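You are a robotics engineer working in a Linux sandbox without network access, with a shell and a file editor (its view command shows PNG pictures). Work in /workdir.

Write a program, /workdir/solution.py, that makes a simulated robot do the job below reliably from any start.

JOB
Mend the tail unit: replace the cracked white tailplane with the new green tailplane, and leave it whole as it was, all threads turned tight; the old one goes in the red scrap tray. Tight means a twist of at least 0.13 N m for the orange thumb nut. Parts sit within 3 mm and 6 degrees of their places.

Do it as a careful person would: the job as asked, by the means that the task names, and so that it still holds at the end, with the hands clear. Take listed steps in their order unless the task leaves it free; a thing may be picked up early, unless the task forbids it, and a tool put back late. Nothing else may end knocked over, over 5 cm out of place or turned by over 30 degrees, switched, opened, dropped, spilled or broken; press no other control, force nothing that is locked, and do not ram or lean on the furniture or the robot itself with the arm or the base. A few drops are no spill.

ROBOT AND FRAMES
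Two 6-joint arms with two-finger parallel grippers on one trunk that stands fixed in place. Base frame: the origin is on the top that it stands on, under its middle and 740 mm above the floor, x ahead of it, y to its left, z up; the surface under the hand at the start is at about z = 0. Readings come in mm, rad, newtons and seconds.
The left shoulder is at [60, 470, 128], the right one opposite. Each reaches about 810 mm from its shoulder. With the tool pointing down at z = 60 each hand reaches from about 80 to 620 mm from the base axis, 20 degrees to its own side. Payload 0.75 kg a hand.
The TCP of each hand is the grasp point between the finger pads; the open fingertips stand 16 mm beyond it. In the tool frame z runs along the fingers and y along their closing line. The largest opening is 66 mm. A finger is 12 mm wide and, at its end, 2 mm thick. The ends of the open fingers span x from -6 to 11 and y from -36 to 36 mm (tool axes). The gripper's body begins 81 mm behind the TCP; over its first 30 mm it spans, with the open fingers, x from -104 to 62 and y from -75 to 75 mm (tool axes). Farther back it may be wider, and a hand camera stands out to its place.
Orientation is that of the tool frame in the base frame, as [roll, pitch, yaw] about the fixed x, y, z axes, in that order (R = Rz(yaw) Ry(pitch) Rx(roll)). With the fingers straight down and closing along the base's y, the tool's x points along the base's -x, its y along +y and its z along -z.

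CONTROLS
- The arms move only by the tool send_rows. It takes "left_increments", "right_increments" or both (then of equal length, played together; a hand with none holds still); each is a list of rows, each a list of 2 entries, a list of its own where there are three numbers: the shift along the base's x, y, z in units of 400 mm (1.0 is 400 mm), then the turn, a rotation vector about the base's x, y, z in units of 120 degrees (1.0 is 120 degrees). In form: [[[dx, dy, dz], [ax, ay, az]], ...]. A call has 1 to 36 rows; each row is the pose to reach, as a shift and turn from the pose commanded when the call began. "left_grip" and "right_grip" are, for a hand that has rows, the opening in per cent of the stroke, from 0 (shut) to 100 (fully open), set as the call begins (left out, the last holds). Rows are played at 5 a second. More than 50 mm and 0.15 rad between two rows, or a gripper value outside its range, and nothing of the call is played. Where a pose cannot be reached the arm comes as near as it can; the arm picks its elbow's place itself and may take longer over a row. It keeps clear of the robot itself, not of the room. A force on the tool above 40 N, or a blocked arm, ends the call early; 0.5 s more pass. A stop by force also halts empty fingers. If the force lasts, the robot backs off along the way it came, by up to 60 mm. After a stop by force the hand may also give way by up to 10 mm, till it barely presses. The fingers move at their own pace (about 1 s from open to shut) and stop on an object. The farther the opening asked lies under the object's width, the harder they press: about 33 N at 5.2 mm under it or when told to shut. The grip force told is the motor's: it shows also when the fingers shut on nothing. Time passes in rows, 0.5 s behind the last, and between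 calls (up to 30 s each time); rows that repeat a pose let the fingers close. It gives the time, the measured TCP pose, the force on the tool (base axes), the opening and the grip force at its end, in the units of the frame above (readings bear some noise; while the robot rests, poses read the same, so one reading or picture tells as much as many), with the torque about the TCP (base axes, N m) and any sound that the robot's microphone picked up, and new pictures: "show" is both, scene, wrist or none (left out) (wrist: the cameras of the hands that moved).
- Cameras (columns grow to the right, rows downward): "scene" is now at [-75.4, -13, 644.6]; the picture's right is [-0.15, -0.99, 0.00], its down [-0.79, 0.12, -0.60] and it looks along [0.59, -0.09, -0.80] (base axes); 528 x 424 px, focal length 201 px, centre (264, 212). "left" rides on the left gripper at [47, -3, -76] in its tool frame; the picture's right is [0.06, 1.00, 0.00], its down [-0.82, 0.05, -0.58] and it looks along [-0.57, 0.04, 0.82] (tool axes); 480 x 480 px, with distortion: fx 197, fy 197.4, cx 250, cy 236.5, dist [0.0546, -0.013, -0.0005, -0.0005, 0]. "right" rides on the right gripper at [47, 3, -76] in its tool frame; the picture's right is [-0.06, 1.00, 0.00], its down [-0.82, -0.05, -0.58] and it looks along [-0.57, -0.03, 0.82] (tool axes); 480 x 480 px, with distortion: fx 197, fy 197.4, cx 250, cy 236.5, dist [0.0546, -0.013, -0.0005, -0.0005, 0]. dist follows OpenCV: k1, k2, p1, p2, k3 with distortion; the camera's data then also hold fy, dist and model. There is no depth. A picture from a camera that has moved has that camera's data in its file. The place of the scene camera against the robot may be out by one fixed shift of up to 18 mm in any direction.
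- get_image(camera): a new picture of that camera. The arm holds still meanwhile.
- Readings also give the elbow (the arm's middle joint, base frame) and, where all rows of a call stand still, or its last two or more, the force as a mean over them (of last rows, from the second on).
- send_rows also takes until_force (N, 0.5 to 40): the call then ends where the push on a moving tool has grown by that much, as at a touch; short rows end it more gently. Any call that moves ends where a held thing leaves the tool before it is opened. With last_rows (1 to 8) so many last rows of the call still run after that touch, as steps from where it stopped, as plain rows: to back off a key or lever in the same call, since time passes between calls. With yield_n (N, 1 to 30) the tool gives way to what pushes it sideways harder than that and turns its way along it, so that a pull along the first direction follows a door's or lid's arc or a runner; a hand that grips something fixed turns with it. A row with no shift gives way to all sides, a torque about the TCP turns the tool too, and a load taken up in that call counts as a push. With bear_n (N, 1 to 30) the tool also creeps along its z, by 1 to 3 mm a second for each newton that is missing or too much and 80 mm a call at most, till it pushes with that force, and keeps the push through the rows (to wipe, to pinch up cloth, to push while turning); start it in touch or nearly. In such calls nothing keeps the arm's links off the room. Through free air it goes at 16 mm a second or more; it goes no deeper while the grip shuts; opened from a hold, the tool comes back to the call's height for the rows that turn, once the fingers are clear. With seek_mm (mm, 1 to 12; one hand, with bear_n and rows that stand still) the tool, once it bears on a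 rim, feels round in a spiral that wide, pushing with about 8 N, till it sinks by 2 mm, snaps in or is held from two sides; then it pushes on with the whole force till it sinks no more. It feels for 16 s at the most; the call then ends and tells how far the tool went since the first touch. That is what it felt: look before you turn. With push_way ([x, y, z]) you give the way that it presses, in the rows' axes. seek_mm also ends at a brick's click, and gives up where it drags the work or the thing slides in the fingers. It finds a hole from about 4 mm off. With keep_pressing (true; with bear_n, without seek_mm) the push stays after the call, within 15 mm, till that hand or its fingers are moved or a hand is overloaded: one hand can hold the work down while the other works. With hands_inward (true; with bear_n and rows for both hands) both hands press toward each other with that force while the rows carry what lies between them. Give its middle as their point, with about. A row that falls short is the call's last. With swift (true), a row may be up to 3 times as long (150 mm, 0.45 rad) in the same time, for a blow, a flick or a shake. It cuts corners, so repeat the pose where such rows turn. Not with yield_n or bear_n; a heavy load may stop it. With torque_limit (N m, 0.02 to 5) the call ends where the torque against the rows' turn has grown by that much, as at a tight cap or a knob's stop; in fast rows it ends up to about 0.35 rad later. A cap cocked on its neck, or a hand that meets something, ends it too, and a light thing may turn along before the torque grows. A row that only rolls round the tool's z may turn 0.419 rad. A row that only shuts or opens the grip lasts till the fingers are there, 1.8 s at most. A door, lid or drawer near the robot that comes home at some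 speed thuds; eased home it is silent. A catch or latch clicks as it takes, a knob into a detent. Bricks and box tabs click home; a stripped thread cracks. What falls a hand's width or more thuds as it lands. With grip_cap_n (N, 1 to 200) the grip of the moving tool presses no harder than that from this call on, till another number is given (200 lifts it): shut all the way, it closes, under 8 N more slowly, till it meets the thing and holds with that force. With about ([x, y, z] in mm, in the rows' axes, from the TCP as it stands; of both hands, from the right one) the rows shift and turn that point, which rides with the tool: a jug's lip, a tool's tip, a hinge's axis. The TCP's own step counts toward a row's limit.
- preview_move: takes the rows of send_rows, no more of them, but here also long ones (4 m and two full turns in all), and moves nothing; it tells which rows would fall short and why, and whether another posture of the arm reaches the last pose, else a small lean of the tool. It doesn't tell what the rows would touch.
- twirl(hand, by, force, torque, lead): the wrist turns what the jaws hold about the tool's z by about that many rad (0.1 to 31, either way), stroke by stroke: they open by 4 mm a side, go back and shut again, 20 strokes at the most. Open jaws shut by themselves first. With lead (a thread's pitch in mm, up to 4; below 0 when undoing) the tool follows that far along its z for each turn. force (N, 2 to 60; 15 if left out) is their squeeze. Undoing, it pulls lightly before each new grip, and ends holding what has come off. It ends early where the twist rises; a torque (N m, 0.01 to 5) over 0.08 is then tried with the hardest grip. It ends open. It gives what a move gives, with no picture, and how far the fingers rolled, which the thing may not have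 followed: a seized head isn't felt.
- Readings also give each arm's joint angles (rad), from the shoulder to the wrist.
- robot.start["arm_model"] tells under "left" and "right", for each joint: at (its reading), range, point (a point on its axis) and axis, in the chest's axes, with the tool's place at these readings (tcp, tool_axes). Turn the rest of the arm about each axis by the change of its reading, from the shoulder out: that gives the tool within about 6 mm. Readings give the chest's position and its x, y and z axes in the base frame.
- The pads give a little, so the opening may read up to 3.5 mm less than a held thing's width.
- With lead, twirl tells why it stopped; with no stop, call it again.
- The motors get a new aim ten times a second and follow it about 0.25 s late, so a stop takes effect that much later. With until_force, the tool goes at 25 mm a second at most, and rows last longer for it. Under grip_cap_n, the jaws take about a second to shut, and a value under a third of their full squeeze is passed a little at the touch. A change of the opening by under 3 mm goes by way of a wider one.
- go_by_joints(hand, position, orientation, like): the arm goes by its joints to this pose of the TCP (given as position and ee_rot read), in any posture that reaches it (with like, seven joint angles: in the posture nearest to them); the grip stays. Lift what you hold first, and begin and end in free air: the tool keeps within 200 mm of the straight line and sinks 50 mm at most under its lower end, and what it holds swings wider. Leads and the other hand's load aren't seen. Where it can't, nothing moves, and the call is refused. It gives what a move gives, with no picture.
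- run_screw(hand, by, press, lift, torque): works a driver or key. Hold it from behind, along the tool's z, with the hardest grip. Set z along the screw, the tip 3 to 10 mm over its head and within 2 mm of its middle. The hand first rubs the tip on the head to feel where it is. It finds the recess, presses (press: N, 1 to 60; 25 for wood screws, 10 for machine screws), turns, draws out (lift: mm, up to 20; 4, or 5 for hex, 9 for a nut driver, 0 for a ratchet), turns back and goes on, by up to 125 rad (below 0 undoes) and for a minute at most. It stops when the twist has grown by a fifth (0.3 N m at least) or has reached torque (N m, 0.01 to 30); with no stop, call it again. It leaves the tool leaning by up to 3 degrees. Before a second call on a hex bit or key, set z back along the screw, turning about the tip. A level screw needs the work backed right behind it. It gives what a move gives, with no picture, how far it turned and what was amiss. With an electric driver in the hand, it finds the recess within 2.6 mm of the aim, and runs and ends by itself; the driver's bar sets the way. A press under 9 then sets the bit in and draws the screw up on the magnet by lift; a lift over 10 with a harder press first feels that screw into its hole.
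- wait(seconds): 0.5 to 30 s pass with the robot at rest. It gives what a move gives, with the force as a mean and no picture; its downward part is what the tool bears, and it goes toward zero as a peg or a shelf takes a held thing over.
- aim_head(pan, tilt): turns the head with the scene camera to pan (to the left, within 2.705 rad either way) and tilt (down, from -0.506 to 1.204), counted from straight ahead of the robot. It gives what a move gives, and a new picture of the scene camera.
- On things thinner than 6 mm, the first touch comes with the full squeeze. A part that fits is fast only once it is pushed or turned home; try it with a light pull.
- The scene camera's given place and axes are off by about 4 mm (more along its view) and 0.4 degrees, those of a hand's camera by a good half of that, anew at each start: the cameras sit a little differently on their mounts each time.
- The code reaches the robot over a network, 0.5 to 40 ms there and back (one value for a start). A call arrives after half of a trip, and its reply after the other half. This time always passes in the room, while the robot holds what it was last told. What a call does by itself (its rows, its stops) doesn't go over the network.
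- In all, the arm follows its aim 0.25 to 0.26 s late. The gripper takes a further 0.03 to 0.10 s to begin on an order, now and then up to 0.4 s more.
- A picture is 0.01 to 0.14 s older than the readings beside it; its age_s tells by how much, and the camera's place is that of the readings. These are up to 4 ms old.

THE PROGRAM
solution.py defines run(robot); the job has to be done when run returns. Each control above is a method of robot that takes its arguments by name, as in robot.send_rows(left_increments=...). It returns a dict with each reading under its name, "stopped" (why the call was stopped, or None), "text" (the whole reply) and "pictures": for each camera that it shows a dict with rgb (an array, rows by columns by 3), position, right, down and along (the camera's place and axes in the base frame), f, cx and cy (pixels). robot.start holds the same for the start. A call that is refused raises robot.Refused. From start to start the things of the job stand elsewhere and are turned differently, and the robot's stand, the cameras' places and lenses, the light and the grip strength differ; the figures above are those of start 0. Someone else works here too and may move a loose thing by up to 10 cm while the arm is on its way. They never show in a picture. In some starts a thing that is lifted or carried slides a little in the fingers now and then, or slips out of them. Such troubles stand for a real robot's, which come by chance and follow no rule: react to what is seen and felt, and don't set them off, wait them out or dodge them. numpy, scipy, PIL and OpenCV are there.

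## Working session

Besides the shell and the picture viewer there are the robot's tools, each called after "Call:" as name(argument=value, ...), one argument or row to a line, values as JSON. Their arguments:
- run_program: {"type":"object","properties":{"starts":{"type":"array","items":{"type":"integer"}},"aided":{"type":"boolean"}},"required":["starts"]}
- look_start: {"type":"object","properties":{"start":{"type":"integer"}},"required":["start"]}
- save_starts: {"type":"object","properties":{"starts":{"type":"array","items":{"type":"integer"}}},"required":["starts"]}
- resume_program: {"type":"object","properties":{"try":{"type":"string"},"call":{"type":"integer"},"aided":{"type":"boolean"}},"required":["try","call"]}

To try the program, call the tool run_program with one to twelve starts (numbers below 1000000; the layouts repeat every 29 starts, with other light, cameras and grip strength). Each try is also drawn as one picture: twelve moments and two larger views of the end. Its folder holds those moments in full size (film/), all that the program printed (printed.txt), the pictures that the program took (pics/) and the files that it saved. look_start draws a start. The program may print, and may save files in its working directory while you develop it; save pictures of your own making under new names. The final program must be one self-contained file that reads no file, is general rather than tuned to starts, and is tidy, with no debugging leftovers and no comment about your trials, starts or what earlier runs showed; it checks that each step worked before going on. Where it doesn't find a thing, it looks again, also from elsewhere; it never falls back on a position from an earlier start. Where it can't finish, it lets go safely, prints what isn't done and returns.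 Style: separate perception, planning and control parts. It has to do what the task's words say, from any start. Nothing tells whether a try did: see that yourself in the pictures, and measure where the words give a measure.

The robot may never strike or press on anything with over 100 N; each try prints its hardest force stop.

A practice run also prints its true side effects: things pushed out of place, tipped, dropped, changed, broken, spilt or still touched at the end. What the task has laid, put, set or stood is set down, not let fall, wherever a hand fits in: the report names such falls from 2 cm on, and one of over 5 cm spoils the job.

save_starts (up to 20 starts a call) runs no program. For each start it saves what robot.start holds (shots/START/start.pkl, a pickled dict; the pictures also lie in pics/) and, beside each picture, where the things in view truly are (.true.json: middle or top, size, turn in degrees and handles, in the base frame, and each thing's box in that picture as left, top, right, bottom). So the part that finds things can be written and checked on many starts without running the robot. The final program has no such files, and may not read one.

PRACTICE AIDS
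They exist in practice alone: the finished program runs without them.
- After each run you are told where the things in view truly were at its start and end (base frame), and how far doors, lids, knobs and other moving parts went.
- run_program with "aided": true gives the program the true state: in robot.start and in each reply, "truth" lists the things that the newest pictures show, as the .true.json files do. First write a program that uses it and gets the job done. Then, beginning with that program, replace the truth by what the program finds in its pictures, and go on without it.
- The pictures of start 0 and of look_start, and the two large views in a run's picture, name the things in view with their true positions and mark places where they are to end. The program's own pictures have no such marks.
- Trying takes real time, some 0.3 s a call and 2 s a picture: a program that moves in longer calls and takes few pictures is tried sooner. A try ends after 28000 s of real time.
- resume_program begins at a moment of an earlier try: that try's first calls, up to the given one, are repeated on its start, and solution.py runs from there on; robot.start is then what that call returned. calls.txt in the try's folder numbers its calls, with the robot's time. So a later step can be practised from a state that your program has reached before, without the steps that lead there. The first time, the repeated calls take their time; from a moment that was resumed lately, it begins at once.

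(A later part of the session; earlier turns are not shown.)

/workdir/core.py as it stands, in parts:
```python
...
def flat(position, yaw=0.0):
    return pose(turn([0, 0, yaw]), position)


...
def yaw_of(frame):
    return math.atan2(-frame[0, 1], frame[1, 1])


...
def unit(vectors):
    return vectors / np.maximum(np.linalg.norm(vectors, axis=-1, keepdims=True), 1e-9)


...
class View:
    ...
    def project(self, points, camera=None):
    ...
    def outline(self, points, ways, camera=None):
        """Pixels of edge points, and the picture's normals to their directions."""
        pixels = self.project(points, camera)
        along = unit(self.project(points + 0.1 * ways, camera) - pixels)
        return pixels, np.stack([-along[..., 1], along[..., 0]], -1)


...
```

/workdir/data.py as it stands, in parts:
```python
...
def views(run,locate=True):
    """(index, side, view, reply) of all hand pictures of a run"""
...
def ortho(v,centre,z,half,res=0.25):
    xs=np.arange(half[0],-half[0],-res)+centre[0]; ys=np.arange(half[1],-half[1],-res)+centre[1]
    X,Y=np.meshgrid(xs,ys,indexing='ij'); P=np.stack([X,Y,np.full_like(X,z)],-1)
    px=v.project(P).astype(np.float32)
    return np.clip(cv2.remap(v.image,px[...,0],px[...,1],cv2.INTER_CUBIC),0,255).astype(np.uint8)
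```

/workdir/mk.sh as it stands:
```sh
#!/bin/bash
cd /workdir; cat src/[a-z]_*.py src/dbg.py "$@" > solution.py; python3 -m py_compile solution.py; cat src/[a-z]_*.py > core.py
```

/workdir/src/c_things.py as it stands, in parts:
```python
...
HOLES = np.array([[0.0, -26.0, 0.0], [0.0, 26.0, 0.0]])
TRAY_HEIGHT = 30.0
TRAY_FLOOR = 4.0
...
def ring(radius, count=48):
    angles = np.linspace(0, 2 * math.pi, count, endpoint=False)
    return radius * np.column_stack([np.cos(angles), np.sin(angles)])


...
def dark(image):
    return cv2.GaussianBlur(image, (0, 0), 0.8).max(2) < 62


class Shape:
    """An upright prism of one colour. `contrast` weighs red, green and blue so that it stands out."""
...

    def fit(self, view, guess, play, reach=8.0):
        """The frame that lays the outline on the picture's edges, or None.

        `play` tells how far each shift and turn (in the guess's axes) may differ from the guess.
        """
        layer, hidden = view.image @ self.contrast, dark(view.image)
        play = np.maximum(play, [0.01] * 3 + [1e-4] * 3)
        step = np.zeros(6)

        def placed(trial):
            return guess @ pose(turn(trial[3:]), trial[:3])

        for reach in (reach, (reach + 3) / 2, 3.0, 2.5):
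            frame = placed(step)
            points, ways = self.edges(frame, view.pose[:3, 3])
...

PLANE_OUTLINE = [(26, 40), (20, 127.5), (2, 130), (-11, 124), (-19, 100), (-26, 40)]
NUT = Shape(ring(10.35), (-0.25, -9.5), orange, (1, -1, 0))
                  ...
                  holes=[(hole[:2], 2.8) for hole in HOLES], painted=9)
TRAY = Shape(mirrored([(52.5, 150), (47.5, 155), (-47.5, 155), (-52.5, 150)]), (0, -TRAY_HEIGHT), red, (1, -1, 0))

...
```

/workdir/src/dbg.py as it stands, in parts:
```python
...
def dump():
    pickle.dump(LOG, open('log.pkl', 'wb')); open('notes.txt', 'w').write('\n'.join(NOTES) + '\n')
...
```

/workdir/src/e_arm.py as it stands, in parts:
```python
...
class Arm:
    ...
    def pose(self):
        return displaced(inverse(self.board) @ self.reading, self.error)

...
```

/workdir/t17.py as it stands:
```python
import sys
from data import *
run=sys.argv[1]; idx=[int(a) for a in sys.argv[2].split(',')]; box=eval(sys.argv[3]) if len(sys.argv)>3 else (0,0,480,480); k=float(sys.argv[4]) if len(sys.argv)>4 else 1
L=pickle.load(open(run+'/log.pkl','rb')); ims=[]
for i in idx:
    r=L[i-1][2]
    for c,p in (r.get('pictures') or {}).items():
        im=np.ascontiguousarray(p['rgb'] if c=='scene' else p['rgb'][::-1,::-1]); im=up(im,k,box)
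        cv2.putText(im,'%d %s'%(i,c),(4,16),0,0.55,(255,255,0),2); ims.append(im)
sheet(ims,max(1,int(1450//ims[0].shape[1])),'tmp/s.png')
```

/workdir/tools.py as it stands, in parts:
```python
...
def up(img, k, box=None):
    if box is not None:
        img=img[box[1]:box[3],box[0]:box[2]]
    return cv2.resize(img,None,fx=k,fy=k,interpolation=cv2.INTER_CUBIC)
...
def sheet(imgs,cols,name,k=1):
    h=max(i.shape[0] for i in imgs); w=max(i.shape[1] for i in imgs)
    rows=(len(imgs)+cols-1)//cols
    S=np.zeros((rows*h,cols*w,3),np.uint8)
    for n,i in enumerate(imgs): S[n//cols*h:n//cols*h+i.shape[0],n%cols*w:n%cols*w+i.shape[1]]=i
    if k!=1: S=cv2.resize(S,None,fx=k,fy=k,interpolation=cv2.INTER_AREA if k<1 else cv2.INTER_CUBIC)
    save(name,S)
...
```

```bash
cd /workdir; grep -v STATE runs/013_start0/notes.txt | sed 's/\[ *-\?0\. *-\?0\. *-\?0\.\]//g; s/  */ /g' | grep -v ' back ' | cut -c1-210 | awk 'NR<12 || (NR>20 && NR<32) || NR>44'
```

```text
[3] left board [294.03 6.27] err [ 0.09 -0.03 0.01 -0.03 -0. -0.01] ['[-20.17 -27.07 100. ] ', '[-20.03 24.97 100. ] ']
[5] right board [291.2 1.78] err [-0. 0. 0. 0.01 0.02 0.03] ['[-20.05 -26.57 100. ] ', '[-20.09 25.16 100. ] ']
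[9] far True [-20.12 -26.55 100. ] free [-20.28 -27.05 98.28] [('nut', [-20.0, 26.0, 93.0], -90.0, 0), ('nut', [-20.0, -26.0, 93.0], -90.0, 0), ('boom', [-14.0, 0.0, 78.0], -90.0, 0)]
[10] near True [-20.24 -26.24 100. ] free [-20.02 -25.63 101.46] [('nut', [-20.0, 26.0, 93.0], -90.0, 0), ('nut', [-20.0, -26.0, 93.0], -90.0, 0), ('boom', [-14.0, 0.0, 78.0], -90.0, 0)]
[10] near r at [-20.27 -25.95 125.08] tilt [ 0.22 -0.04] yaw -99.2 miss F [0.8, 1.1, 2.1] Mz -0.01 w 33.9 None t 15.8
[11] settled True 1 r at [-20.17 -26.05 102.48] tilt [ 0.15 -0.14] yaw -99.0 miss [-0.07 -0.19 0.72] [ 0.14 0.15 -0.12] F [0.0, 1.9, 2.4] Mz -0.02 w 33.9 None t 17.8
[13] loosened r at [-20.37 -26.35 100.98] tilt [ 0.13 -0.26] yaw -76.3 miss F [-1.3, -1.7, -3.9] Mz -0.06 w 19.9 None t 21.9
[14] rolled w0 19.9 r at [-20.07 -26.55 101.78] tilt [ 0.02 -0.18] yaw -126.7 miss [-0.17 0.31 1.42] [ 0.17 0.06 27.57] F [-0.7, 1.7, 0.4] Mz -0.03 w 19.9 None t 25.7
[15] settled True 0 r at [-19.67 -26.42 102.79] tilt [ 0.08 -0.17] yaw -98.8 miss [-0.32 0.36 1.09] [0.17 0.08 0. ] F [-1.2, -3.6, -2.0] Mz 0.03 w 33.9 None t 30.2
[17] rolled w0 18.8 r at [-19.87 -26.22 103.59] tilt [ 0.09 -0.13] yaw -126.7 miss [-0.12 0.16 0.29] [ 0.11 0.12 27.92] F [-0.1, 1.4, -0.5] Mz -0.04 w 18.8 None t 36.0
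[18] settled True 0 r at [-19.51 -26.79 103.84] tilt [ 0.22 -0.3 ] yaw -98.7 miss [-0.44 0.83 0.72] [0.3 0.22 0. ] F [0.1, -1.8, -2.1] Mz 0.01 w 33.6 None t 40.5
[35] settled True 0 r at [-19.49 -26.5 109.26] tilt [0.12 0.07] yaw -98.7 miss [ 0.12 0.39 -1.28] [-0.07 0.12 -0. ] F [-0.6, -1.7, -0.5] Mz -0.01 w 34.4 None t 93.3
[37] rolled w0 19.6 r at [-19.49 -26.5 109.76] tilt [0.24 0.06] yaw -126.8 miss [ 0.12 0.39 -1.78] [-0.12 0.22 28.09] F [0.4, 3.0, 0.2] Mz 0.01 w 19.6 None t 98.8
[38] lifted r at [-19.09 -26.01 124.51] tilt [0.22 0.13] yaw -127.0 miss F [0.1, -0.8, -3.2] Mz -0.01 w 19.6 None t 100.4
[38] held [ 0.66 -0.04 4.29] [('nut', [-20.0, 26.0, 93.0], -90.0, 0), ('nut', [-19.0, -25.0, 113.0], 39.0, 0), ('tail', [-19.0, 0.0, 82.0], -90.0, 0), ('boom', [-13.0, 0.0, 78.0], -90.0, 0)]
[43] down r at [ -34.29 -199.84 27.09] tilt [ 0.32 -0.04] yaw 0.2 miss [-0.71 -0.16 -2.09] [ 0.04 0.32 -0.16] F [-0.6, -1.8, 14.1] Mz 0.05 w 19.3 None t 111.5
[44] parked True [ -34.93 -199.8 23. ] free [ -35.92 -199.68 25.24] [('nut', [-20.0, 26.0, 93.0], -90.0, 0), ('nut', [-34.0, -199.0, 16.0], 165.0, 0), ('boom', [-13.0, 0.0, 78.0], -90.0, 0)]
[45] parked True [ -34.66 -200.03 23. ] free [ -35.89 -199.71 26.47] [('nut', [-20.0, 26.0, 93.0], -90.0, 0), ('nut', [-34.0, -199.0, 16.0], 165.0, 0), ('boom', [-13.0, 0.0, 78.0], -90.0, 0)]
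[49] far True [-19.83 25.62 100. ] free [-20.07 25.84 99.06] [('nut', [-20.0, 26.0, 93.0], -90.0, 0), ('nut', [-34.0, -199.0, 16.0], 165.0, 0), ('boom', [-13.0, 0.0, 78.0], -90.0, 0)]
[50] near True [-19.67 25.28 100. ] free [-19.21 24.78 101.45] [('nut', [-20.0, 26.0, 93.0], -90.0, 0), ('nut', [-34.0, -199.0, 16.0], 165.0, 0), ('boom', [-13.0, 0.0, 78.0], -90.0, 0)]
[50] near l at [-19.05 24.28 124.23] tilt [0. 0.13] yaw 129.4 miss F [1.3, -1.1, 1.8] Mz 0.04 w 33.9 None t 128.5
[51] settled True 1 l at [-19.75 24.78 103.93] tilt [-0.09 0.06] yaw 129.4 miss [ 0.08 0.5 -0.73] [-0.06 -0.09 -0. ] F [0.9, -0.5, 2.0] Mz 0.0 w 33.9 None t 130.5
[72] rolled w0 19.3 l at [-19.07 25.02 109.19] tilt [ 0.12 -0.33] yaw 101.7 miss [-0.43 0.2 -1.9 ] [ 0.29 0.19 27.67] F [0.7, -1.8, 0.1] Mz 0.01 w 19.3 None t 199.8
[74] settled True 1 l at [-18.63 24.96 107.07] tilt [ 0.27 -0.51] yaw 129.4 miss [-0.31 0.33 0.9 ] [ 0.51 0.27 -0. ] F [3.0, -5.6, 2.0] Mz 0.0 w 34.2 None t 205.4
[76] rolled w0 19.3 l at [-19.23 25.76 107.97] tilt [ 0.1 -0.23] yaw 101.5 miss [ 0.29 -0.47 0. ] [ 0.2 0.16 27.9 ] F [1.1, -2.1, 0.5] Mz 0.01 w 19.3 None t 210.9
[77] lifted l at [-19.03 25.44 121.99] tilt [-0.1 0.02] yaw 101.6 miss F [-0.5, 0.3, -3.2] Mz 0.0 w 19.3 None t 212.4
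[77] held [1.45 0.02 1.92] [('nut', [-19.0, 25.0, 113.0], 42.0, 0), ('nut', [-34.0, -199.0, 16.0], 165.0, 0), ('tail', [-19.0, 0.0, 83.0], -90.0, 0), ('boom', [-13.0, 0.0, 78.0], -90.0, 0)]
[81] down l at [-34.37 199.42 25.41] tilt [0.09 0.01] yaw -0.0 miss [-0.63 0.58 -0.41] [-0.01 0.09 0.05] F [1.7, -0.5, 8.6] Mz 0.03 w 19.3 None t 223.2
[82] parked True [-35.45 199.45 23. ] free [-36.23 199.39 24.62] [('nut', [-35.0, 200.0, 16.0], -60.0, 0), ('nut', [-34.0, -199.0, 16.0], 165.0, 0), ('boom', [-13.0, 0.0, 78.0], -90.0, 0)]
[83] parked True [-35.27 199.49 23. ] free [-36.34 199.44 25.88] [('nut', [-35.0, 200.0, 16.0], -60.0, 0), ('nut', [-34.0, -199.0, 16.0], 165.0, 0), ('boom', [-13.0, 0.0, 78.0], -90.0, 0)]
[86] over r at [-19.09 -51.01 175.97] tilt [-0.05 13.98] yaw 90.3 miss F [-2.1, -3.3, -0.9] Mz 0.01 w 66.1 None t 235.8
[86] plane True [-19.06 -0.89 86.01] [ 0. -0. 0.05] [('tail', [-19.0, 0.0, 83.0], -90.0, 0), ('boom', [-13.0, 0.0, 78.0], -90.0, 0)]
[87] plane True [-19.29 -0.94 86.36] [ 0. -0. 0.01] [('tail', [-19.0, 0.0, 83.0], -90.0, 0), ('boom', [-13.0, 0.0, 78.0], -90.0, 0)]
[89] at r at [-18.35 -50.58 89.97] tilt [ 0.13 14.11] yaw 90.1 miss [-0.93 -0.37 1.4 ] [ 0.07 0.16 -0.1 ] F [-2.4, -2.6, -0.9] Mz -0.01 w 66.1 None t 239.9
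[90] gripped r at [-18.24 -50.3 90.37] tilt [ 0.16 14.17] yaw 90.1 miss [-1.04 -0.64 0.99] [ 0.01 0.19 -0.11] F [-2.6, -2.6, -0.3] Mz 0.01 w 49.6 None t 241.6
[91] lift r at [-18.57 -50.61 99.46] tilt [ 0.05 13.98] yaw 90.3 miss [0.33 0.31 0.91] [ 0.19 -0.06 -0.18] F [0.6, 0.8, -3.2] Mz -0.04 w 49.6 None t 243.4
[91] [('tail', [-19.0, 0.0, 92.0], -89.0, 0), ('boom', [-13.0, 0.0, 78.0], -90.0, 0)]
[92] lift r at [-17.97 -49.71 111.38] tilt [ 0.09 14.14] yaw 90.1 miss [-0.27 -0.59 -1.01] [ 0.03 -0.07 0.01] F [0.1, -0.3, -3.5] Mz -0.03 w 49.8 None t 245.9
[92] [('tail', [-18.0, 0.0, 99.0], -89.0, 7), ('boom', [-13.0, 0.0, 78.0], -90.0, 0)]
[93] lift r at [-18.34 -50.17 120.66] tilt [ 0.05 13.95] yaw 90.3 miss [ 0.1 -0.13 -0.29] [ 0.22 -0.07 -0.17] F [-0.4, -0.2, -3.1] Mz 0.02 w 49.8 None t 247.7
[93] [('tail', [-19.0, 0.0, 108.0], -89.0, 7), ('boom', [-13.0, 0.0, 78.0], -90.0, 0)]
[95] over tray r at [ 75.2 -282.64 174.11] tilt [ 0.69 14.43] yaw 90.1 miss F [3.4, 2.3, 0.5] Mz -0.03 w 49.0 None t 252.6
[96] tray [ 74.64 -232.66 38.19] [0. 0. 0.08] [('tail', [77.0, -232.0, 45.0], -90.0, 7), ('tray', [75.0, -235.0, 24.0], -90.0, 0)]
[97] in tray r at [ 75.38 -284.32 30.01] tilt [-0.08 14.12] yaw 89.9 miss [-0.38 -0.68 -1.01] [ 0.06 -0.1 0.05] F [0.5, -0.8, 7.3] Mz 0.03 w 49.0 None t 257.0
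[97] [('tail', [75.0, -230.0, 20.0], -90.0, 2), ('tray', [75.0, -235.0, 24.0], -90.0, 0)]
[98] released r at [ 75.25 -284.15 28.83] tilt [ 0.09 14.11] yaw 89.7 miss [-0.25 -0.85 0.17] [0.06 0.02 0.28] F [0.1, -0.3, -0.2] Mz -0.03 w 59.9 None t 259.0
[98] [('tail', [75.0, -230.0, 17.0], -90.0, 0), ('tray', [75.0, -235.0, 24.0], -90.0, 0)]
[102] studs l at [-20.8 43.63 174.9 ] tilt [ -0.01 -14.05] yaw -90.1 miss F [-2.9, 5.9, -1.7] Mz -0.06 w 34.4 None t 272.7
[103] studs l at [-19.82 45.88 140.2 ] tilt [ -0.09 -14.08] yaw -90.0 miss F [-0.1, -1.2, 2.3] Mz -0.05 w 34.4 None t 274.1
[104] studs l at [-19.84 46.27 119.22] tilt [ -0.03 -14.04] yaw -89.8 miss F [1.1, -1.5, 2.6] Mz -0.03 w 34.4 None t 275.1
[108] green True [ 54.77 249.52 36. ] [-0. -0. 0.07] [('tail', [55.0, 250.0, 33.0], -90.0, 0)]
[109] green True [ 54.75 249.52 36. ] [-0. -0. 0.06] [('tail', [55.0, 250.0, 33.0], -90.0, 0)]
```

View /workdir/runs/013_start0/film.png

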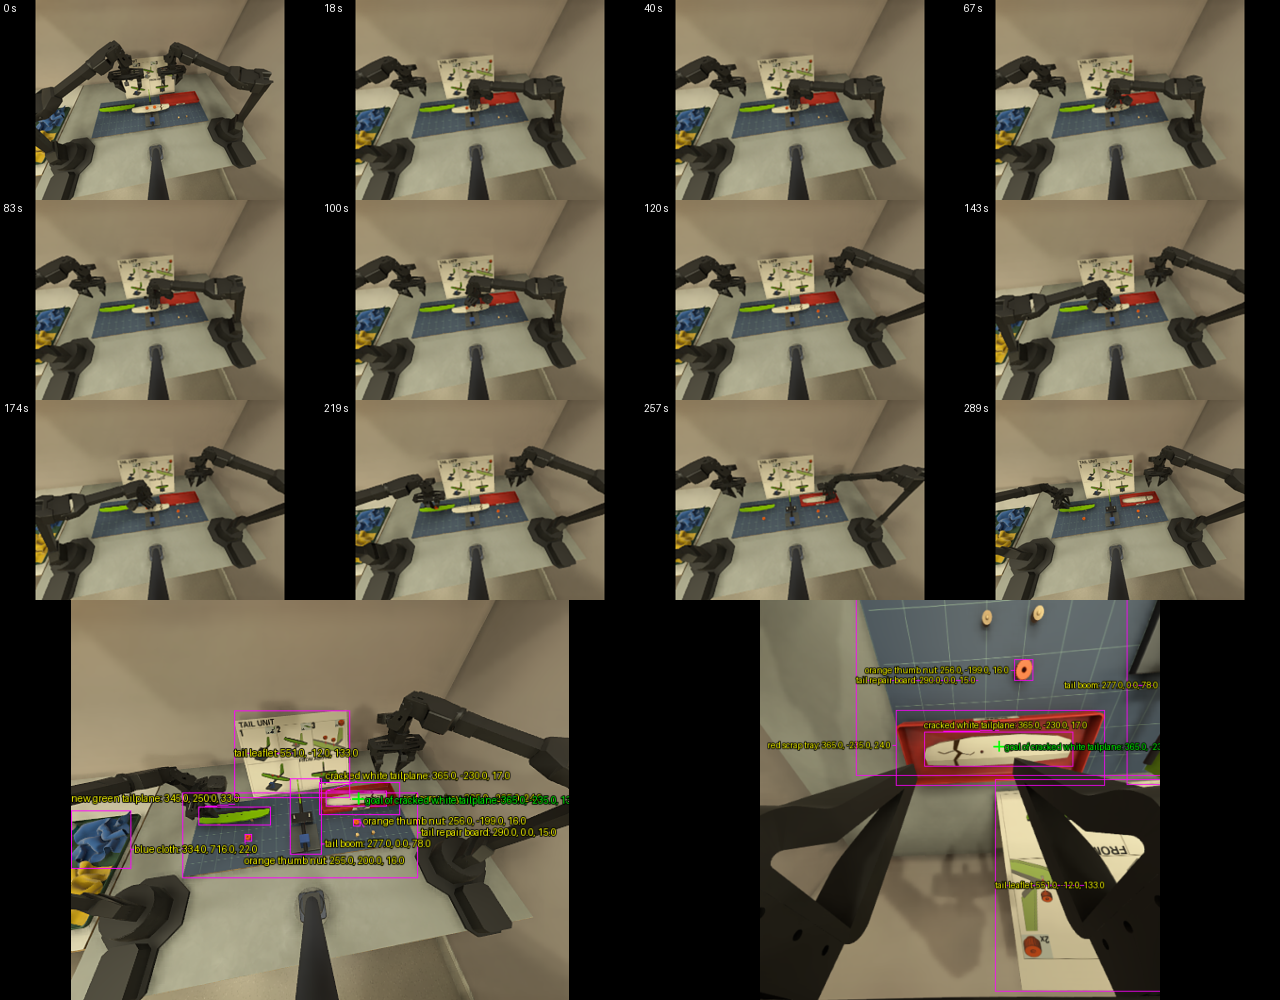

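```bash
cd /workdir && python3 t17.py runs/013_start0 102,103,104,105,106,109 "(0,0,480,480)" 1; grep -E "lift|tail|in tray|gripped" runs/013_start4/notes.txt | sed 's/\[ *-\?0\. *-\?0\. *-\?0\.\]//g; s/  */ /g' | cut -c1-200 | tail -16
```

```text
[80] held [0.58 0.03 3.76] [('nut', [-18.0, 27.0, 112.0], 34.0, 0), ('nut', [-34.0, 201.0, 16.0], -74.0, 0), ('tail', [-18.0, 0.0, 83.0], -92.0, 0), ('boom', [-11.0, 0.0, 78.0], -92.0, 0)]
[89] plane True [-17.58 -0.41 86.01] [ 0. -0. -1.7] [('tail', [-18.0, 0.0, 83.0], -92.0, 0), ('boom', [-11.0, 0.0, 78.0], -92.0, 0)]
[90] plane True [-18.02 -0.68 86.43] [ 0. -0. -1.7] [('tail', [-18.0, 0.0, 83.0], -92.0, 0), ('boom', [-11.0, 0.0, 78.0], -92.0, 0)]
[93] gripped r at [-19.86 -51.22 92.58] tilt [ 0.47 14.27] yaw 88.6 miss [ 0.35 0.56 -1.15] [-0.11 0.13 -0.33] F [-1.3, -3.0, -0.2] Mz -0.02 w 49.6 None t 241.6
[94] lift r at [-19.75 -50.98 101.89] tilt [ 0.39 13.98] yaw 88.4 miss [-0.1 -0.24 0.69] [ 0.3 -0.14 0.24] F [1.1, 1.2, -2.6] Mz 0.01 w 49.6 None t 243.4
[94] [('tail', [-18.0, 0.0, 92.0], -92.0, 0), ('boom', [-11.0, 0.0, 78.0], -92.0, 0)]
[95] lift r at [-20.12 -51.43 111.81] tilt [ 0.42 14.16] yaw 88.6 miss [0.27 0.21 0.77] [ 0.12 -0.06 0.03] F [1.5, 1.0, -3.7] Mz 0.0 w 49.6 None t 245.1
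[95] [('tail', [-18.0, 0.0, 102.0], -92.0, 0), ('boom', [-11.0, 0.0, 78.0], -92.0, 0)]
[96] lift r at [-20.1 -51.55 120.91] tilt [ 0.39 14.1 ] yaw 88.6 miss [0.24 0.33 1.67] [ 0.18 -0.1 0.07] F [0.8, 1.2, -3.9] Mz -0.04 w 49.6 None t 246.9
[96] [('tail', [-18.0, 0.0, 111.0], -92.0, 0), ('boom', [-11.0, 0.0, 78.0], -92.0, 0)]
[99] tray [ 74.76 -233.88 38.6 ] [ 0.1 -0. 0.09] [('tail', [76.0, -234.0, 49.0], -90.0, 0), ('tray', [75.0, -235.0, 24.0], -90.0, 0)]
[100] in tray r at [ 75.53 -284.69 30.5 ] tilt [ 0.09 14.3 ] yaw 90.0 miss [-0.53 -0.31 -1.5 ] [-0.13 0.1 -0.01] F [0.2, -1.6, 4.9] Mz 0.03 w 49.6 None t 256.1
[100] [('tail', [76.0, -233.0, 20.0], -90.0, 0), ('tray', [75.0, -235.0, 24.0], -90.0, 0)]
[101] [('tail', [76.0, -233.0, 17.0], -90.0, 0), ('tray', [75.0, -235.0, 24.0], -90.0, 0)]
[111] green True [ 54.85 249.44 36. ] [0. 0. 0.08] [('tail', [55.0, 250.0, 33.0], -90.0, 0)]
[112] green True [ 54.81 249.38 36. ] [0. 0. 0.06] [('tail', [55.0, 250.0, 33.0], -90.0, 0)]
```

View /workdir/tmp/s.png

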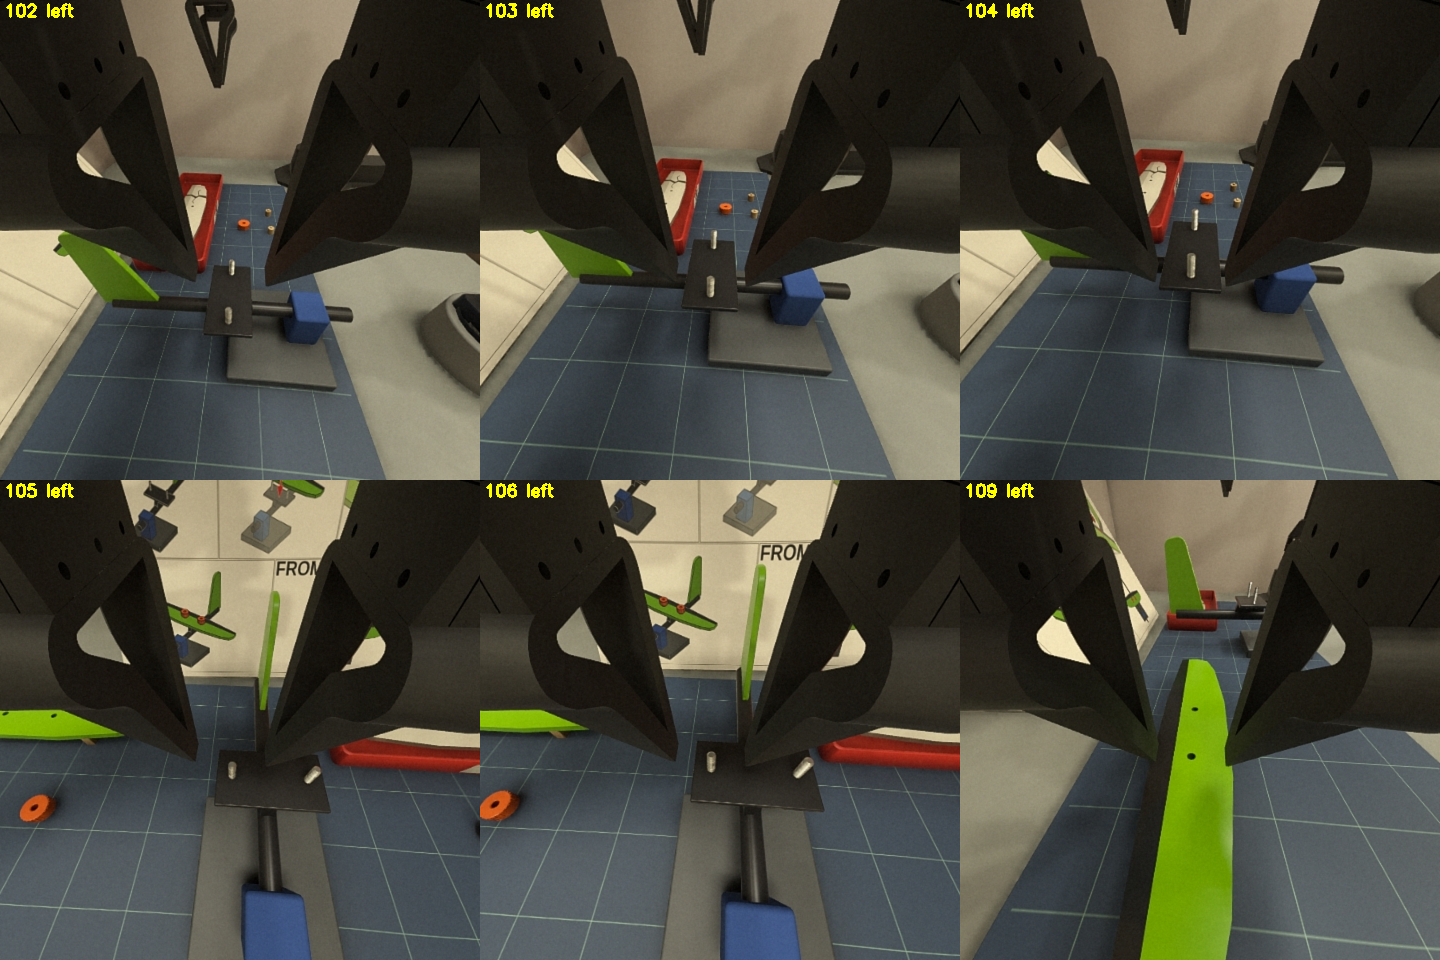

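```bash
cd /workdir && cat > t24.py <<'EOF'
from data import *
V={i+1:v for i,c,v,r in views('runs/013_start0') if i>=100}
pickle.dump(V,open('tmp/studviews.pkl','wb'))
ims=[]
for i in (104,106,103):
    v=V[i]; c=v.project(np.array([-19,0,86.])).astype(int)
    im=np.clip(v.image[c[1]-48:c[1]+48,c[0]-75:c[0]+75],0,255).astype(np.uint8); k=5 if i!=103 else 4
    im=up(im,5)
    for y in (-26,26):
        for z in (79,99):
            p=(v.project(np.array([-19.3,y-0.3,z]))-(c-[75,48])+0.5)*5-0.5
            cv2.drawMarker(im,tuple(int(round(a)) for a in p),(255,0,0),cv2.MARKER_CROSS,7)
    ims.append(im[::-1,::-1])
o=ortho(V[106],(-19,0),79,(40,60),0.1667); ims.append(o)
sheet(ims,2,'tmp/s.png')
EOF
python3 t24.py
```

```text
(no output)
```

View /workdir/tmp/s.png

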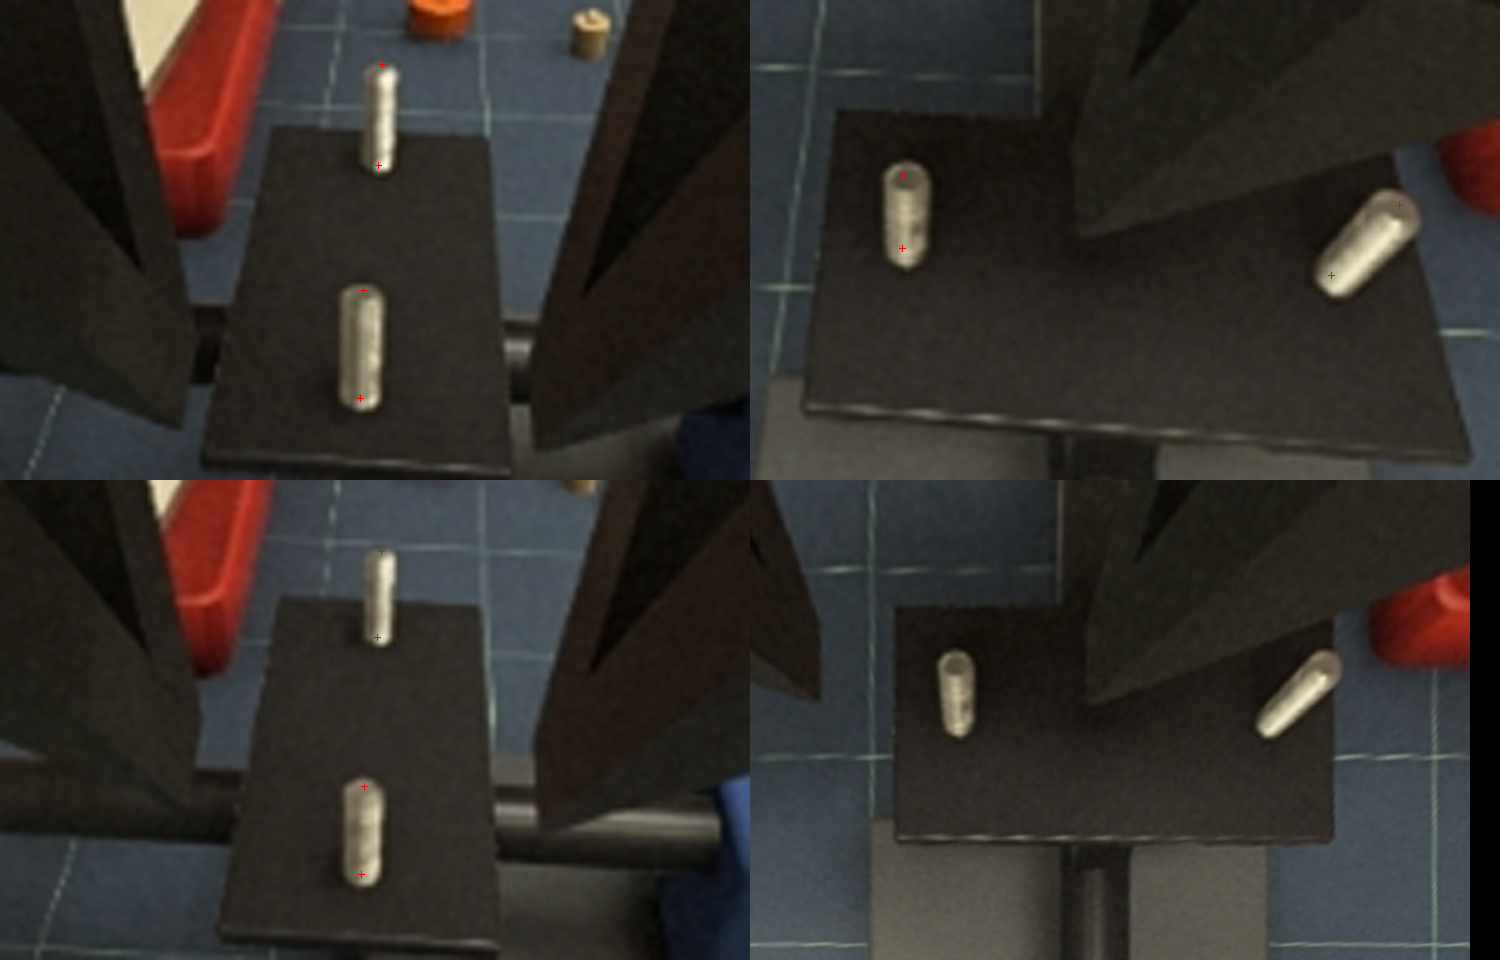

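```bash
cd /workdir && python3 - <<'EOF'
s=open('src/c_things.py').read()
s=s.replace('''        layer, hidden = view.image @ self.contrast, dark(view.image)
''','''        layer, hidden = self.layers(view.image)
''')
s=s.replace('''    def fit(self, view, guess, play, reach=8.0):''','''    def layers(self, image):
        """A layer in which the shape is bright, and the places where fingers may hide it."""
        return image @ self.contrast, dark(image)

    def fit(self, view, guess, play, reach=8.0):''')
s=s.replace('''PLANE_OUTLINE = ''','''class Studs(Shape):
    """The two bright studs on the black saddle; the frame lies on the saddle between them."""

    def __init__(self):
        super().__init__(ring(STUD_RADIUS, 20), (STUD_HEIGHT - 0.5, 0.0), None, (1, 0, 0))

    def edges(self, frame, eye):
        points, ways = [], []
        for hole in HOLES:
            foot = frame @ flat(hole)
            ends, turns = super().edges(foot, eye)
            across = unit(np.cross(eye - foot[:3, 3], foot[:3, 2]))
            rises = np.outer(np.arange(1.0, STUD_HEIGHT - 1), foot[:3, 2])
            points += [ends] + [foot[:3, 3] + side * STUD_RADIUS * across + rises for side in (-1, 1)]
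            ways += [turns] + [np.tile(side * foot[:3, 2], (len(rises), 1)) for side in (1, -1)]
        return np.vstack(points), np.vstack(ways)

    def layers(self, image):
        return 100 * np.log(np.minimum(image[..., 0], 150) + 20), np.zeros(image.shape[:2])


PLANE_OUTLINE = ''')
s=s.replace("TRAY_HEIGHT = 30.0","STUD_RADIUS = 2.5\nSTUD_HEIGHT = 20.0\nTRAY_HEIGHT = 30.0")
s=s.replace("TRAY = Shape(","STUDS = Studs()\nTRAY = Shape(")
open('src/c_things.py','w').write(s)
EOF
./mk.sh exp6.py; cat > t25.py <<'EOF'
from data import *
ims=[]
for run,first,g in (('runs/013_start0',102,flat([-19,0,79])),('runs/013_start4',105,flat([-18,0,79],-0.03))):
    V={i+1:v for i,c,v,r in views(run) if i>=first-1}
    for i in range(first,first+5):
        v=V[i]; f=STUDS.fit(v,g,[5,5,0,0,0,0.1],4); sh=STUDS.share; f2=STUDS.fit(v,g,[5,5,5,0,0,0.1],4)
        print(i,v.located,None if f is None else (f[:3,3],'%.2f'%np.degrees(yaw_of(f))),'%.2f'%sh,None if f2 is None else f2[:3,3])
        if f is None: f=g
        c=v.project(np.array([-19,0,88.])).astype(int); im=up(np.clip(v.image[c[1]-45:c[1]+45,c[0]-60:c[0]+60],0,255).astype(np.uint8),4)
        P,W=STUDS.edges(f,v.pose[:3,3]); px,n=v.outline(P,W)
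        for p,nn in zip(px,n):
            q=(p-(c-[60,45])+0.5)*4-0.5; cv2.line(im,tuple(q.round().astype(int)),tuple((q-nn*3).round().astype(int)),(255,0,0))
        if i-first in (1,2,4): ims.append(im)
sheet(ims,3,'tmp/s.png')
EOF
python3 t25.py
```

```text
102 True None 0.21 None
103 True None 0.19 None
104 True None 0.25 None
105 True None 0.31 None
106 True None 0.30 None
105 True None 0.33 None
106 True None 0.27 None
107 True None 0.26 None
108 True None 0.33 None
109 True None 0.35 None
```

View /workdir/tmp/s.png

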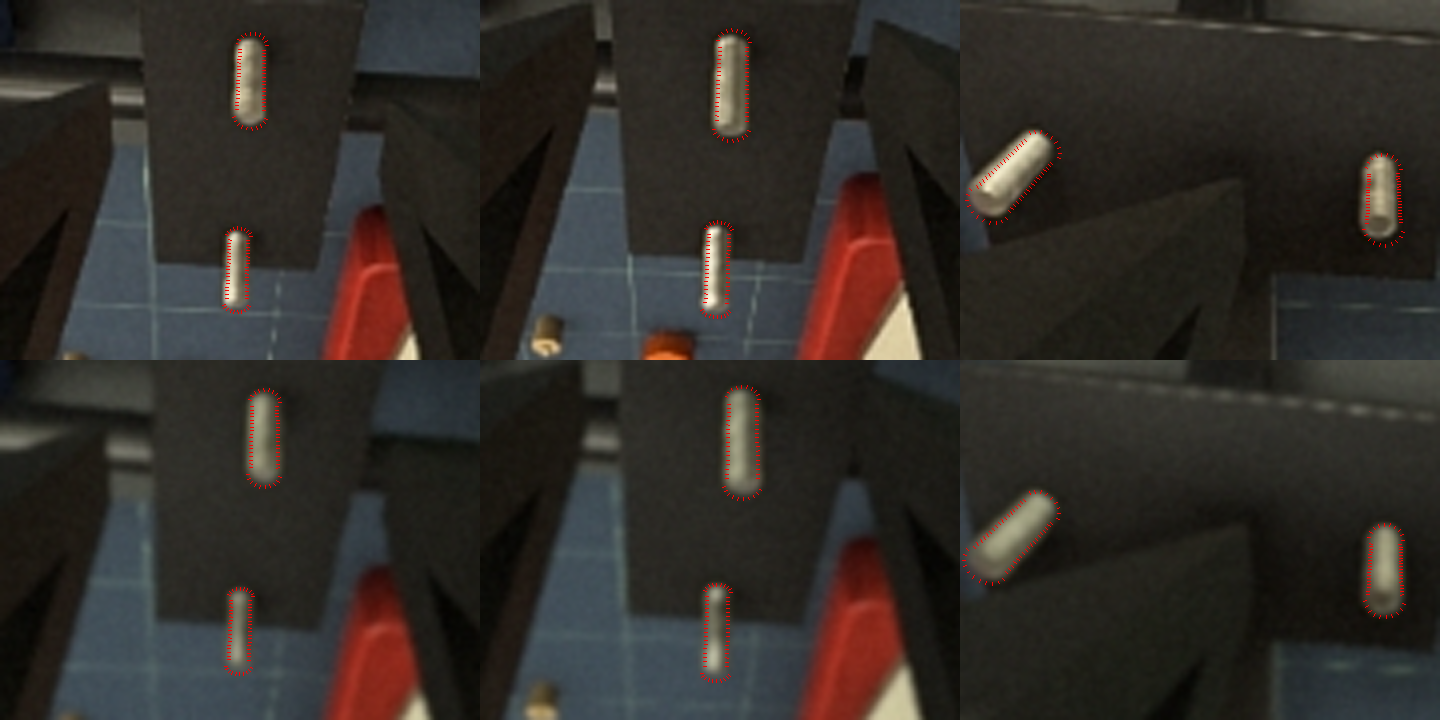

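```bash
cd /workdir && sed -i 's/(len(rises), 1)) for side in (1, -1)\]/(len(rises), 1)) for side in (-1, 1)]/' src/c_things.py && ./mk.sh exp6.py && python3 t25.py; for h in 19.5 19.0 18.5; do echo H $h; sed -i "s/^STUD_HEIGHT = .*/STUD_HEIGHT = $h/" src/c_things.py; ./mk.sh exp6.py; python3 t25.py; done
```

```text
102 True (array([-19.32,   0.16,  79.  ]), '-0.23') 0.94 [-19.37   0.98  80.21]
103 True (array([-19.35,   0.39,  79.  ]), '-0.13') 0.83 [-19.32  -1.91  76.78]
104 True (array([-19.32,   0.61,  79.  ]), '-0.19') 0.77 [-19.3   -0.57  78.  ]
105 True (array([-19.46,  -0.57,  79.  ]), '0.09') 0.96 [-19.25  -0.58  78.16]
106 True (array([-19.39,  -0.73,  79.  ]), '0.22') 0.94 [-19.08  -0.72  77.83]
105 True (array([-18.26,   0.17,  79.  ]), '-2.12') 0.97 [-18.29  -1.74  76.05]
106 True (array([-18.16,   0.18,  79.  ]), '-1.58') 0.78 [-18.03  -3.4   74.39]
107 True (array([-18.21,   0.19,  79.  ]), '-1.90') 0.72 [-18.17  -2.7   75.83]
108 True (array([-18.08,  -0.04,  79.  ]), '-1.90') 0.87 [-17.98  -0.04  78.72]
109 True (array([-18.13,  -0.11,  79.  ]), '-1.89') 0.79 [-18.01  -0.14  78.63]
H 19.5
102 True (array([-19.28,  -0.23,  79.  ]), '-0.18') 0.98 [-19.32   0.49  79.95]
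103 True (array([-19.34,  -0.13,  79.  ]), '-0.15') 0.94 [-19.33  -1.35  77.74]
104 True (array([-19.3 ,  -0.04,  79.  ]), '-0.21') 0.84 [-19.29  -0.68  78.48]
105 True (array([-19.39,  -0.57,  79.  ]), '-0.02') 0.98 [-19.28  -0.58  78.59]
106 True (array([-19.31,  -0.71,  79.  ]), '0.03') 0.97 [-19.12  -0.72  78.34]
105 True (array([-18.26,   0.02,  79.  ]), '-2.13') 0.99 [-18.27  -1.32  76.96]
106 True (array([-18.14,  -0.04,  79.  ]), '-1.63') 0.77 [-18.05  -2.58  75.7 ]
107 True (array([-18.2 ,   0.03,  79.  ]), '-1.92') 0.73 [-18.18  -1.85  76.99]
108 True (array([-17.99,  -0.03,  79.  ]), '-1.95') 0.88 [-18.01  -0.02  79.05]
109 True (array([-18.04,  -0.11,  79.  ]), '-2.02') 0.82 [-18.04  -0.11  79.02]
H 19.0
102 True (array([-19.3 ,  -0.46,  79.  ]), '-0.24') 0.97 [-19.33   0.1   79.8 ]
103 True (array([-19.35,  -0.48,  79.  ]), '-0.17') 0.94 [-19.34  -0.9   78.55]
104 True (array([-19.31,  -0.54,  79.  ]), '-0.24') 0.88 [-19.31  -0.36  79.16]
105 True (array([-19.32,  -0.57,  79.  ]), '-0.12') 1.00 [-19.3   -0.58  78.94]
106 True (array([-19.23,  -0.71,  79.  ]), '-0.11') 1.00 [-19.16  -0.72  78.77]
105 True (array([-18.26,  -0.12,  79.  ]), '-2.12') 1.00 [-18.26  -1.11  77.51]
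106 True (array([-18.14,  -0.23,  79.  ]), '-1.65') 0.79 [-18.09  -1.56  77.29]
107 True (array([-18.22,  -0.15,  79.  ]), '-1.88') 0.72 [-18.2   -1.24  77.83]
108 True (array([-17.92,  -0.03,  79.  ]), '-1.98') 0.88 [-18.02   0.    79.34]
109 True (array([-18.08,  -0.22,  79.  ]), '-1.68') 0.85 [-18.04  -0.08  79.46]
H 18.5
102 True (array([-19.31,  -0.62,  79.  ]), '-0.28') 0.97 [-19.33   0.04  80.  ]
103 True (array([-19.35,  -0.74,  79.  ]), '-0.19') 0.93 [-19.35  -0.57  79.19]
104 True (array([-19.3 ,  -0.87,  79.  ]), '-0.28') 0.90 [-19.32   0.05  79.84]
105 True (array([-19.24,  -0.59,  79.  ]), '-0.21') 1.00 [-19.31  -0.57  79.27]
106 True (array([-19.13,  -0.73,  79.  ]), '-0.20') 1.00 [-19.18  -0.71  79.18]
105 True (array([-18.25,  -0.25,  79.  ]), '-2.11') 1.00 [-18.26  -0.95  77.93]
106 True (array([-18.15,  -0.34,  79.  ]), '-1.60') 0.81 [-18.12  -1.45  77.54]
107 True (array([-18.24,  -0.24,  79.  ]), '-1.84') 0.66 [-18.23  -0.74  78.49]
108 True (array([-17.97,  -0.08,  79.  ]), '-1.89') 0.90 [-18.06   0.01  79.6 ]
109 True (array([-18.09,  -0.26,  79.  ]), '-1.62') 0.78 [-18.26  -0.16  79.78]
```

```bash
cd /workdir && sed -i "s/^STUD_HEIGHT = .*/STUD_HEIGHT = 19.0/; s/return 100 \* np.log(np.minimum(image\[..., 0\], 150) + 20), np.zeros/return 16 * np.sqrt(np.minimum(image[..., 0], 150)), np.zeros/" src/c_things.py; ./mk.sh exp6.py; python3 t25.py; sed -i "s/return 16 \* np.sqrt(np.minimum(image\[..., 0\], 150)), np.zeros/return np.minimum(image[..., 0], 150), np.zeros/" src/c_things.py; ./mk.sh exp6.py; python3 t25.py; sed -n '98,106p' runs/013_start0/calls.txt | cut -c1-150; ls runs/013_start0 | head
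```

```text
102 True (array([-19.3 ,  -0.47,  79.  ]), '-0.22') 0.96 [-19.32   0.05  79.72]
103 True (array([-19.36,  -0.48,  79.  ]), '-0.18') 0.92 [-19.35  -1.09  78.34]
104 True (array([-19.33,  -0.54,  79.  ]), '-0.29') 0.84 [-19.33  -0.57  78.97]
105 True (array([-19.31,  -0.58,  79.  ]), '-0.13') 1.00 [-19.29  -0.58  78.91]
106 True (array([-19.21,  -0.71,  79.  ]), '-0.11') 0.99 [-19.13  -0.72  78.71]
105 True (array([-18.28,  -0.17,  79.  ]), '-2.17') 0.94 [-18.29  -1.61  76.82]
106 True (array([-18.13,  -0.27,  79.  ]), '-1.62') 0.78 [-18.08  -3.    75.46]
107 True (array([-18.12,  -0.19,  79.  ]), '-1.89') 0.80 [-18.09  -1.35  77.78]
108 True (array([-17.83,  -0.11,  79.  ]), '-1.96') 1.00 [-17.83  -0.11  79.02]
109 True (array([-17.84,  -0.25,  79.  ]), '-1.98') 1.00 [-17.83  -0.22  79.1 ]
102 True (array([-19.35,  -0.57,  79.  ]), '-0.31') 0.91 [-19.35  -0.47  79.14]
103 True (array([-19.37,  -0.49,  79.  ]), '-0.18') 0.84 [-19.35  -1.43  77.98]
104 True (array([-19.31,  -0.53,  79.  ]), '-0.23') 0.82 [-19.32  -0.87  78.69]
105 True (array([-19.31,  -0.6 ,  79.  ]), '-0.15') 0.98 [-19.27  -0.61  78.84]
106 True (array([-19.19,  -0.7 ,  79.  ]), '-0.13') 0.98 [-19.09  -0.72  78.62]
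105 True (array([-18.14,  -0.22,  79.  ]), '-1.87') 0.75 [-18.2   -3.01  74.61]
106 True (array([-18.02,  -0.26,  79.  ]), '-1.44') 0.63 [-17.96  -3.84  74.48]
107 True (array([-17.96,  -0.16,  79.  ]), '-1.83') 0.78 [-17.91  -1.45  77.67]
108 True (array([-17.79,  -0.23,  79.  ]), '-2.00') 1.00 [-17.71  -0.24  78.75]
109 True (array([-17.69,  -0.23,  79.  ]), '-2.04') 0.96 [-17.6   -0.27  78.73]
98 261.2 s send_rows
99 263.6 s send_rows
100 268.1 s send_rows
101 272.7 s send_rows
102 274.1 s send_rows
103 275.1 s send_rows
104 279.7 s send_rows
105 280.7 s send_rows
106 282.3 s send_rows
calls.txt
film
film.png
log.pkl
notes.txt
pics
printed.txt
solution.py
```

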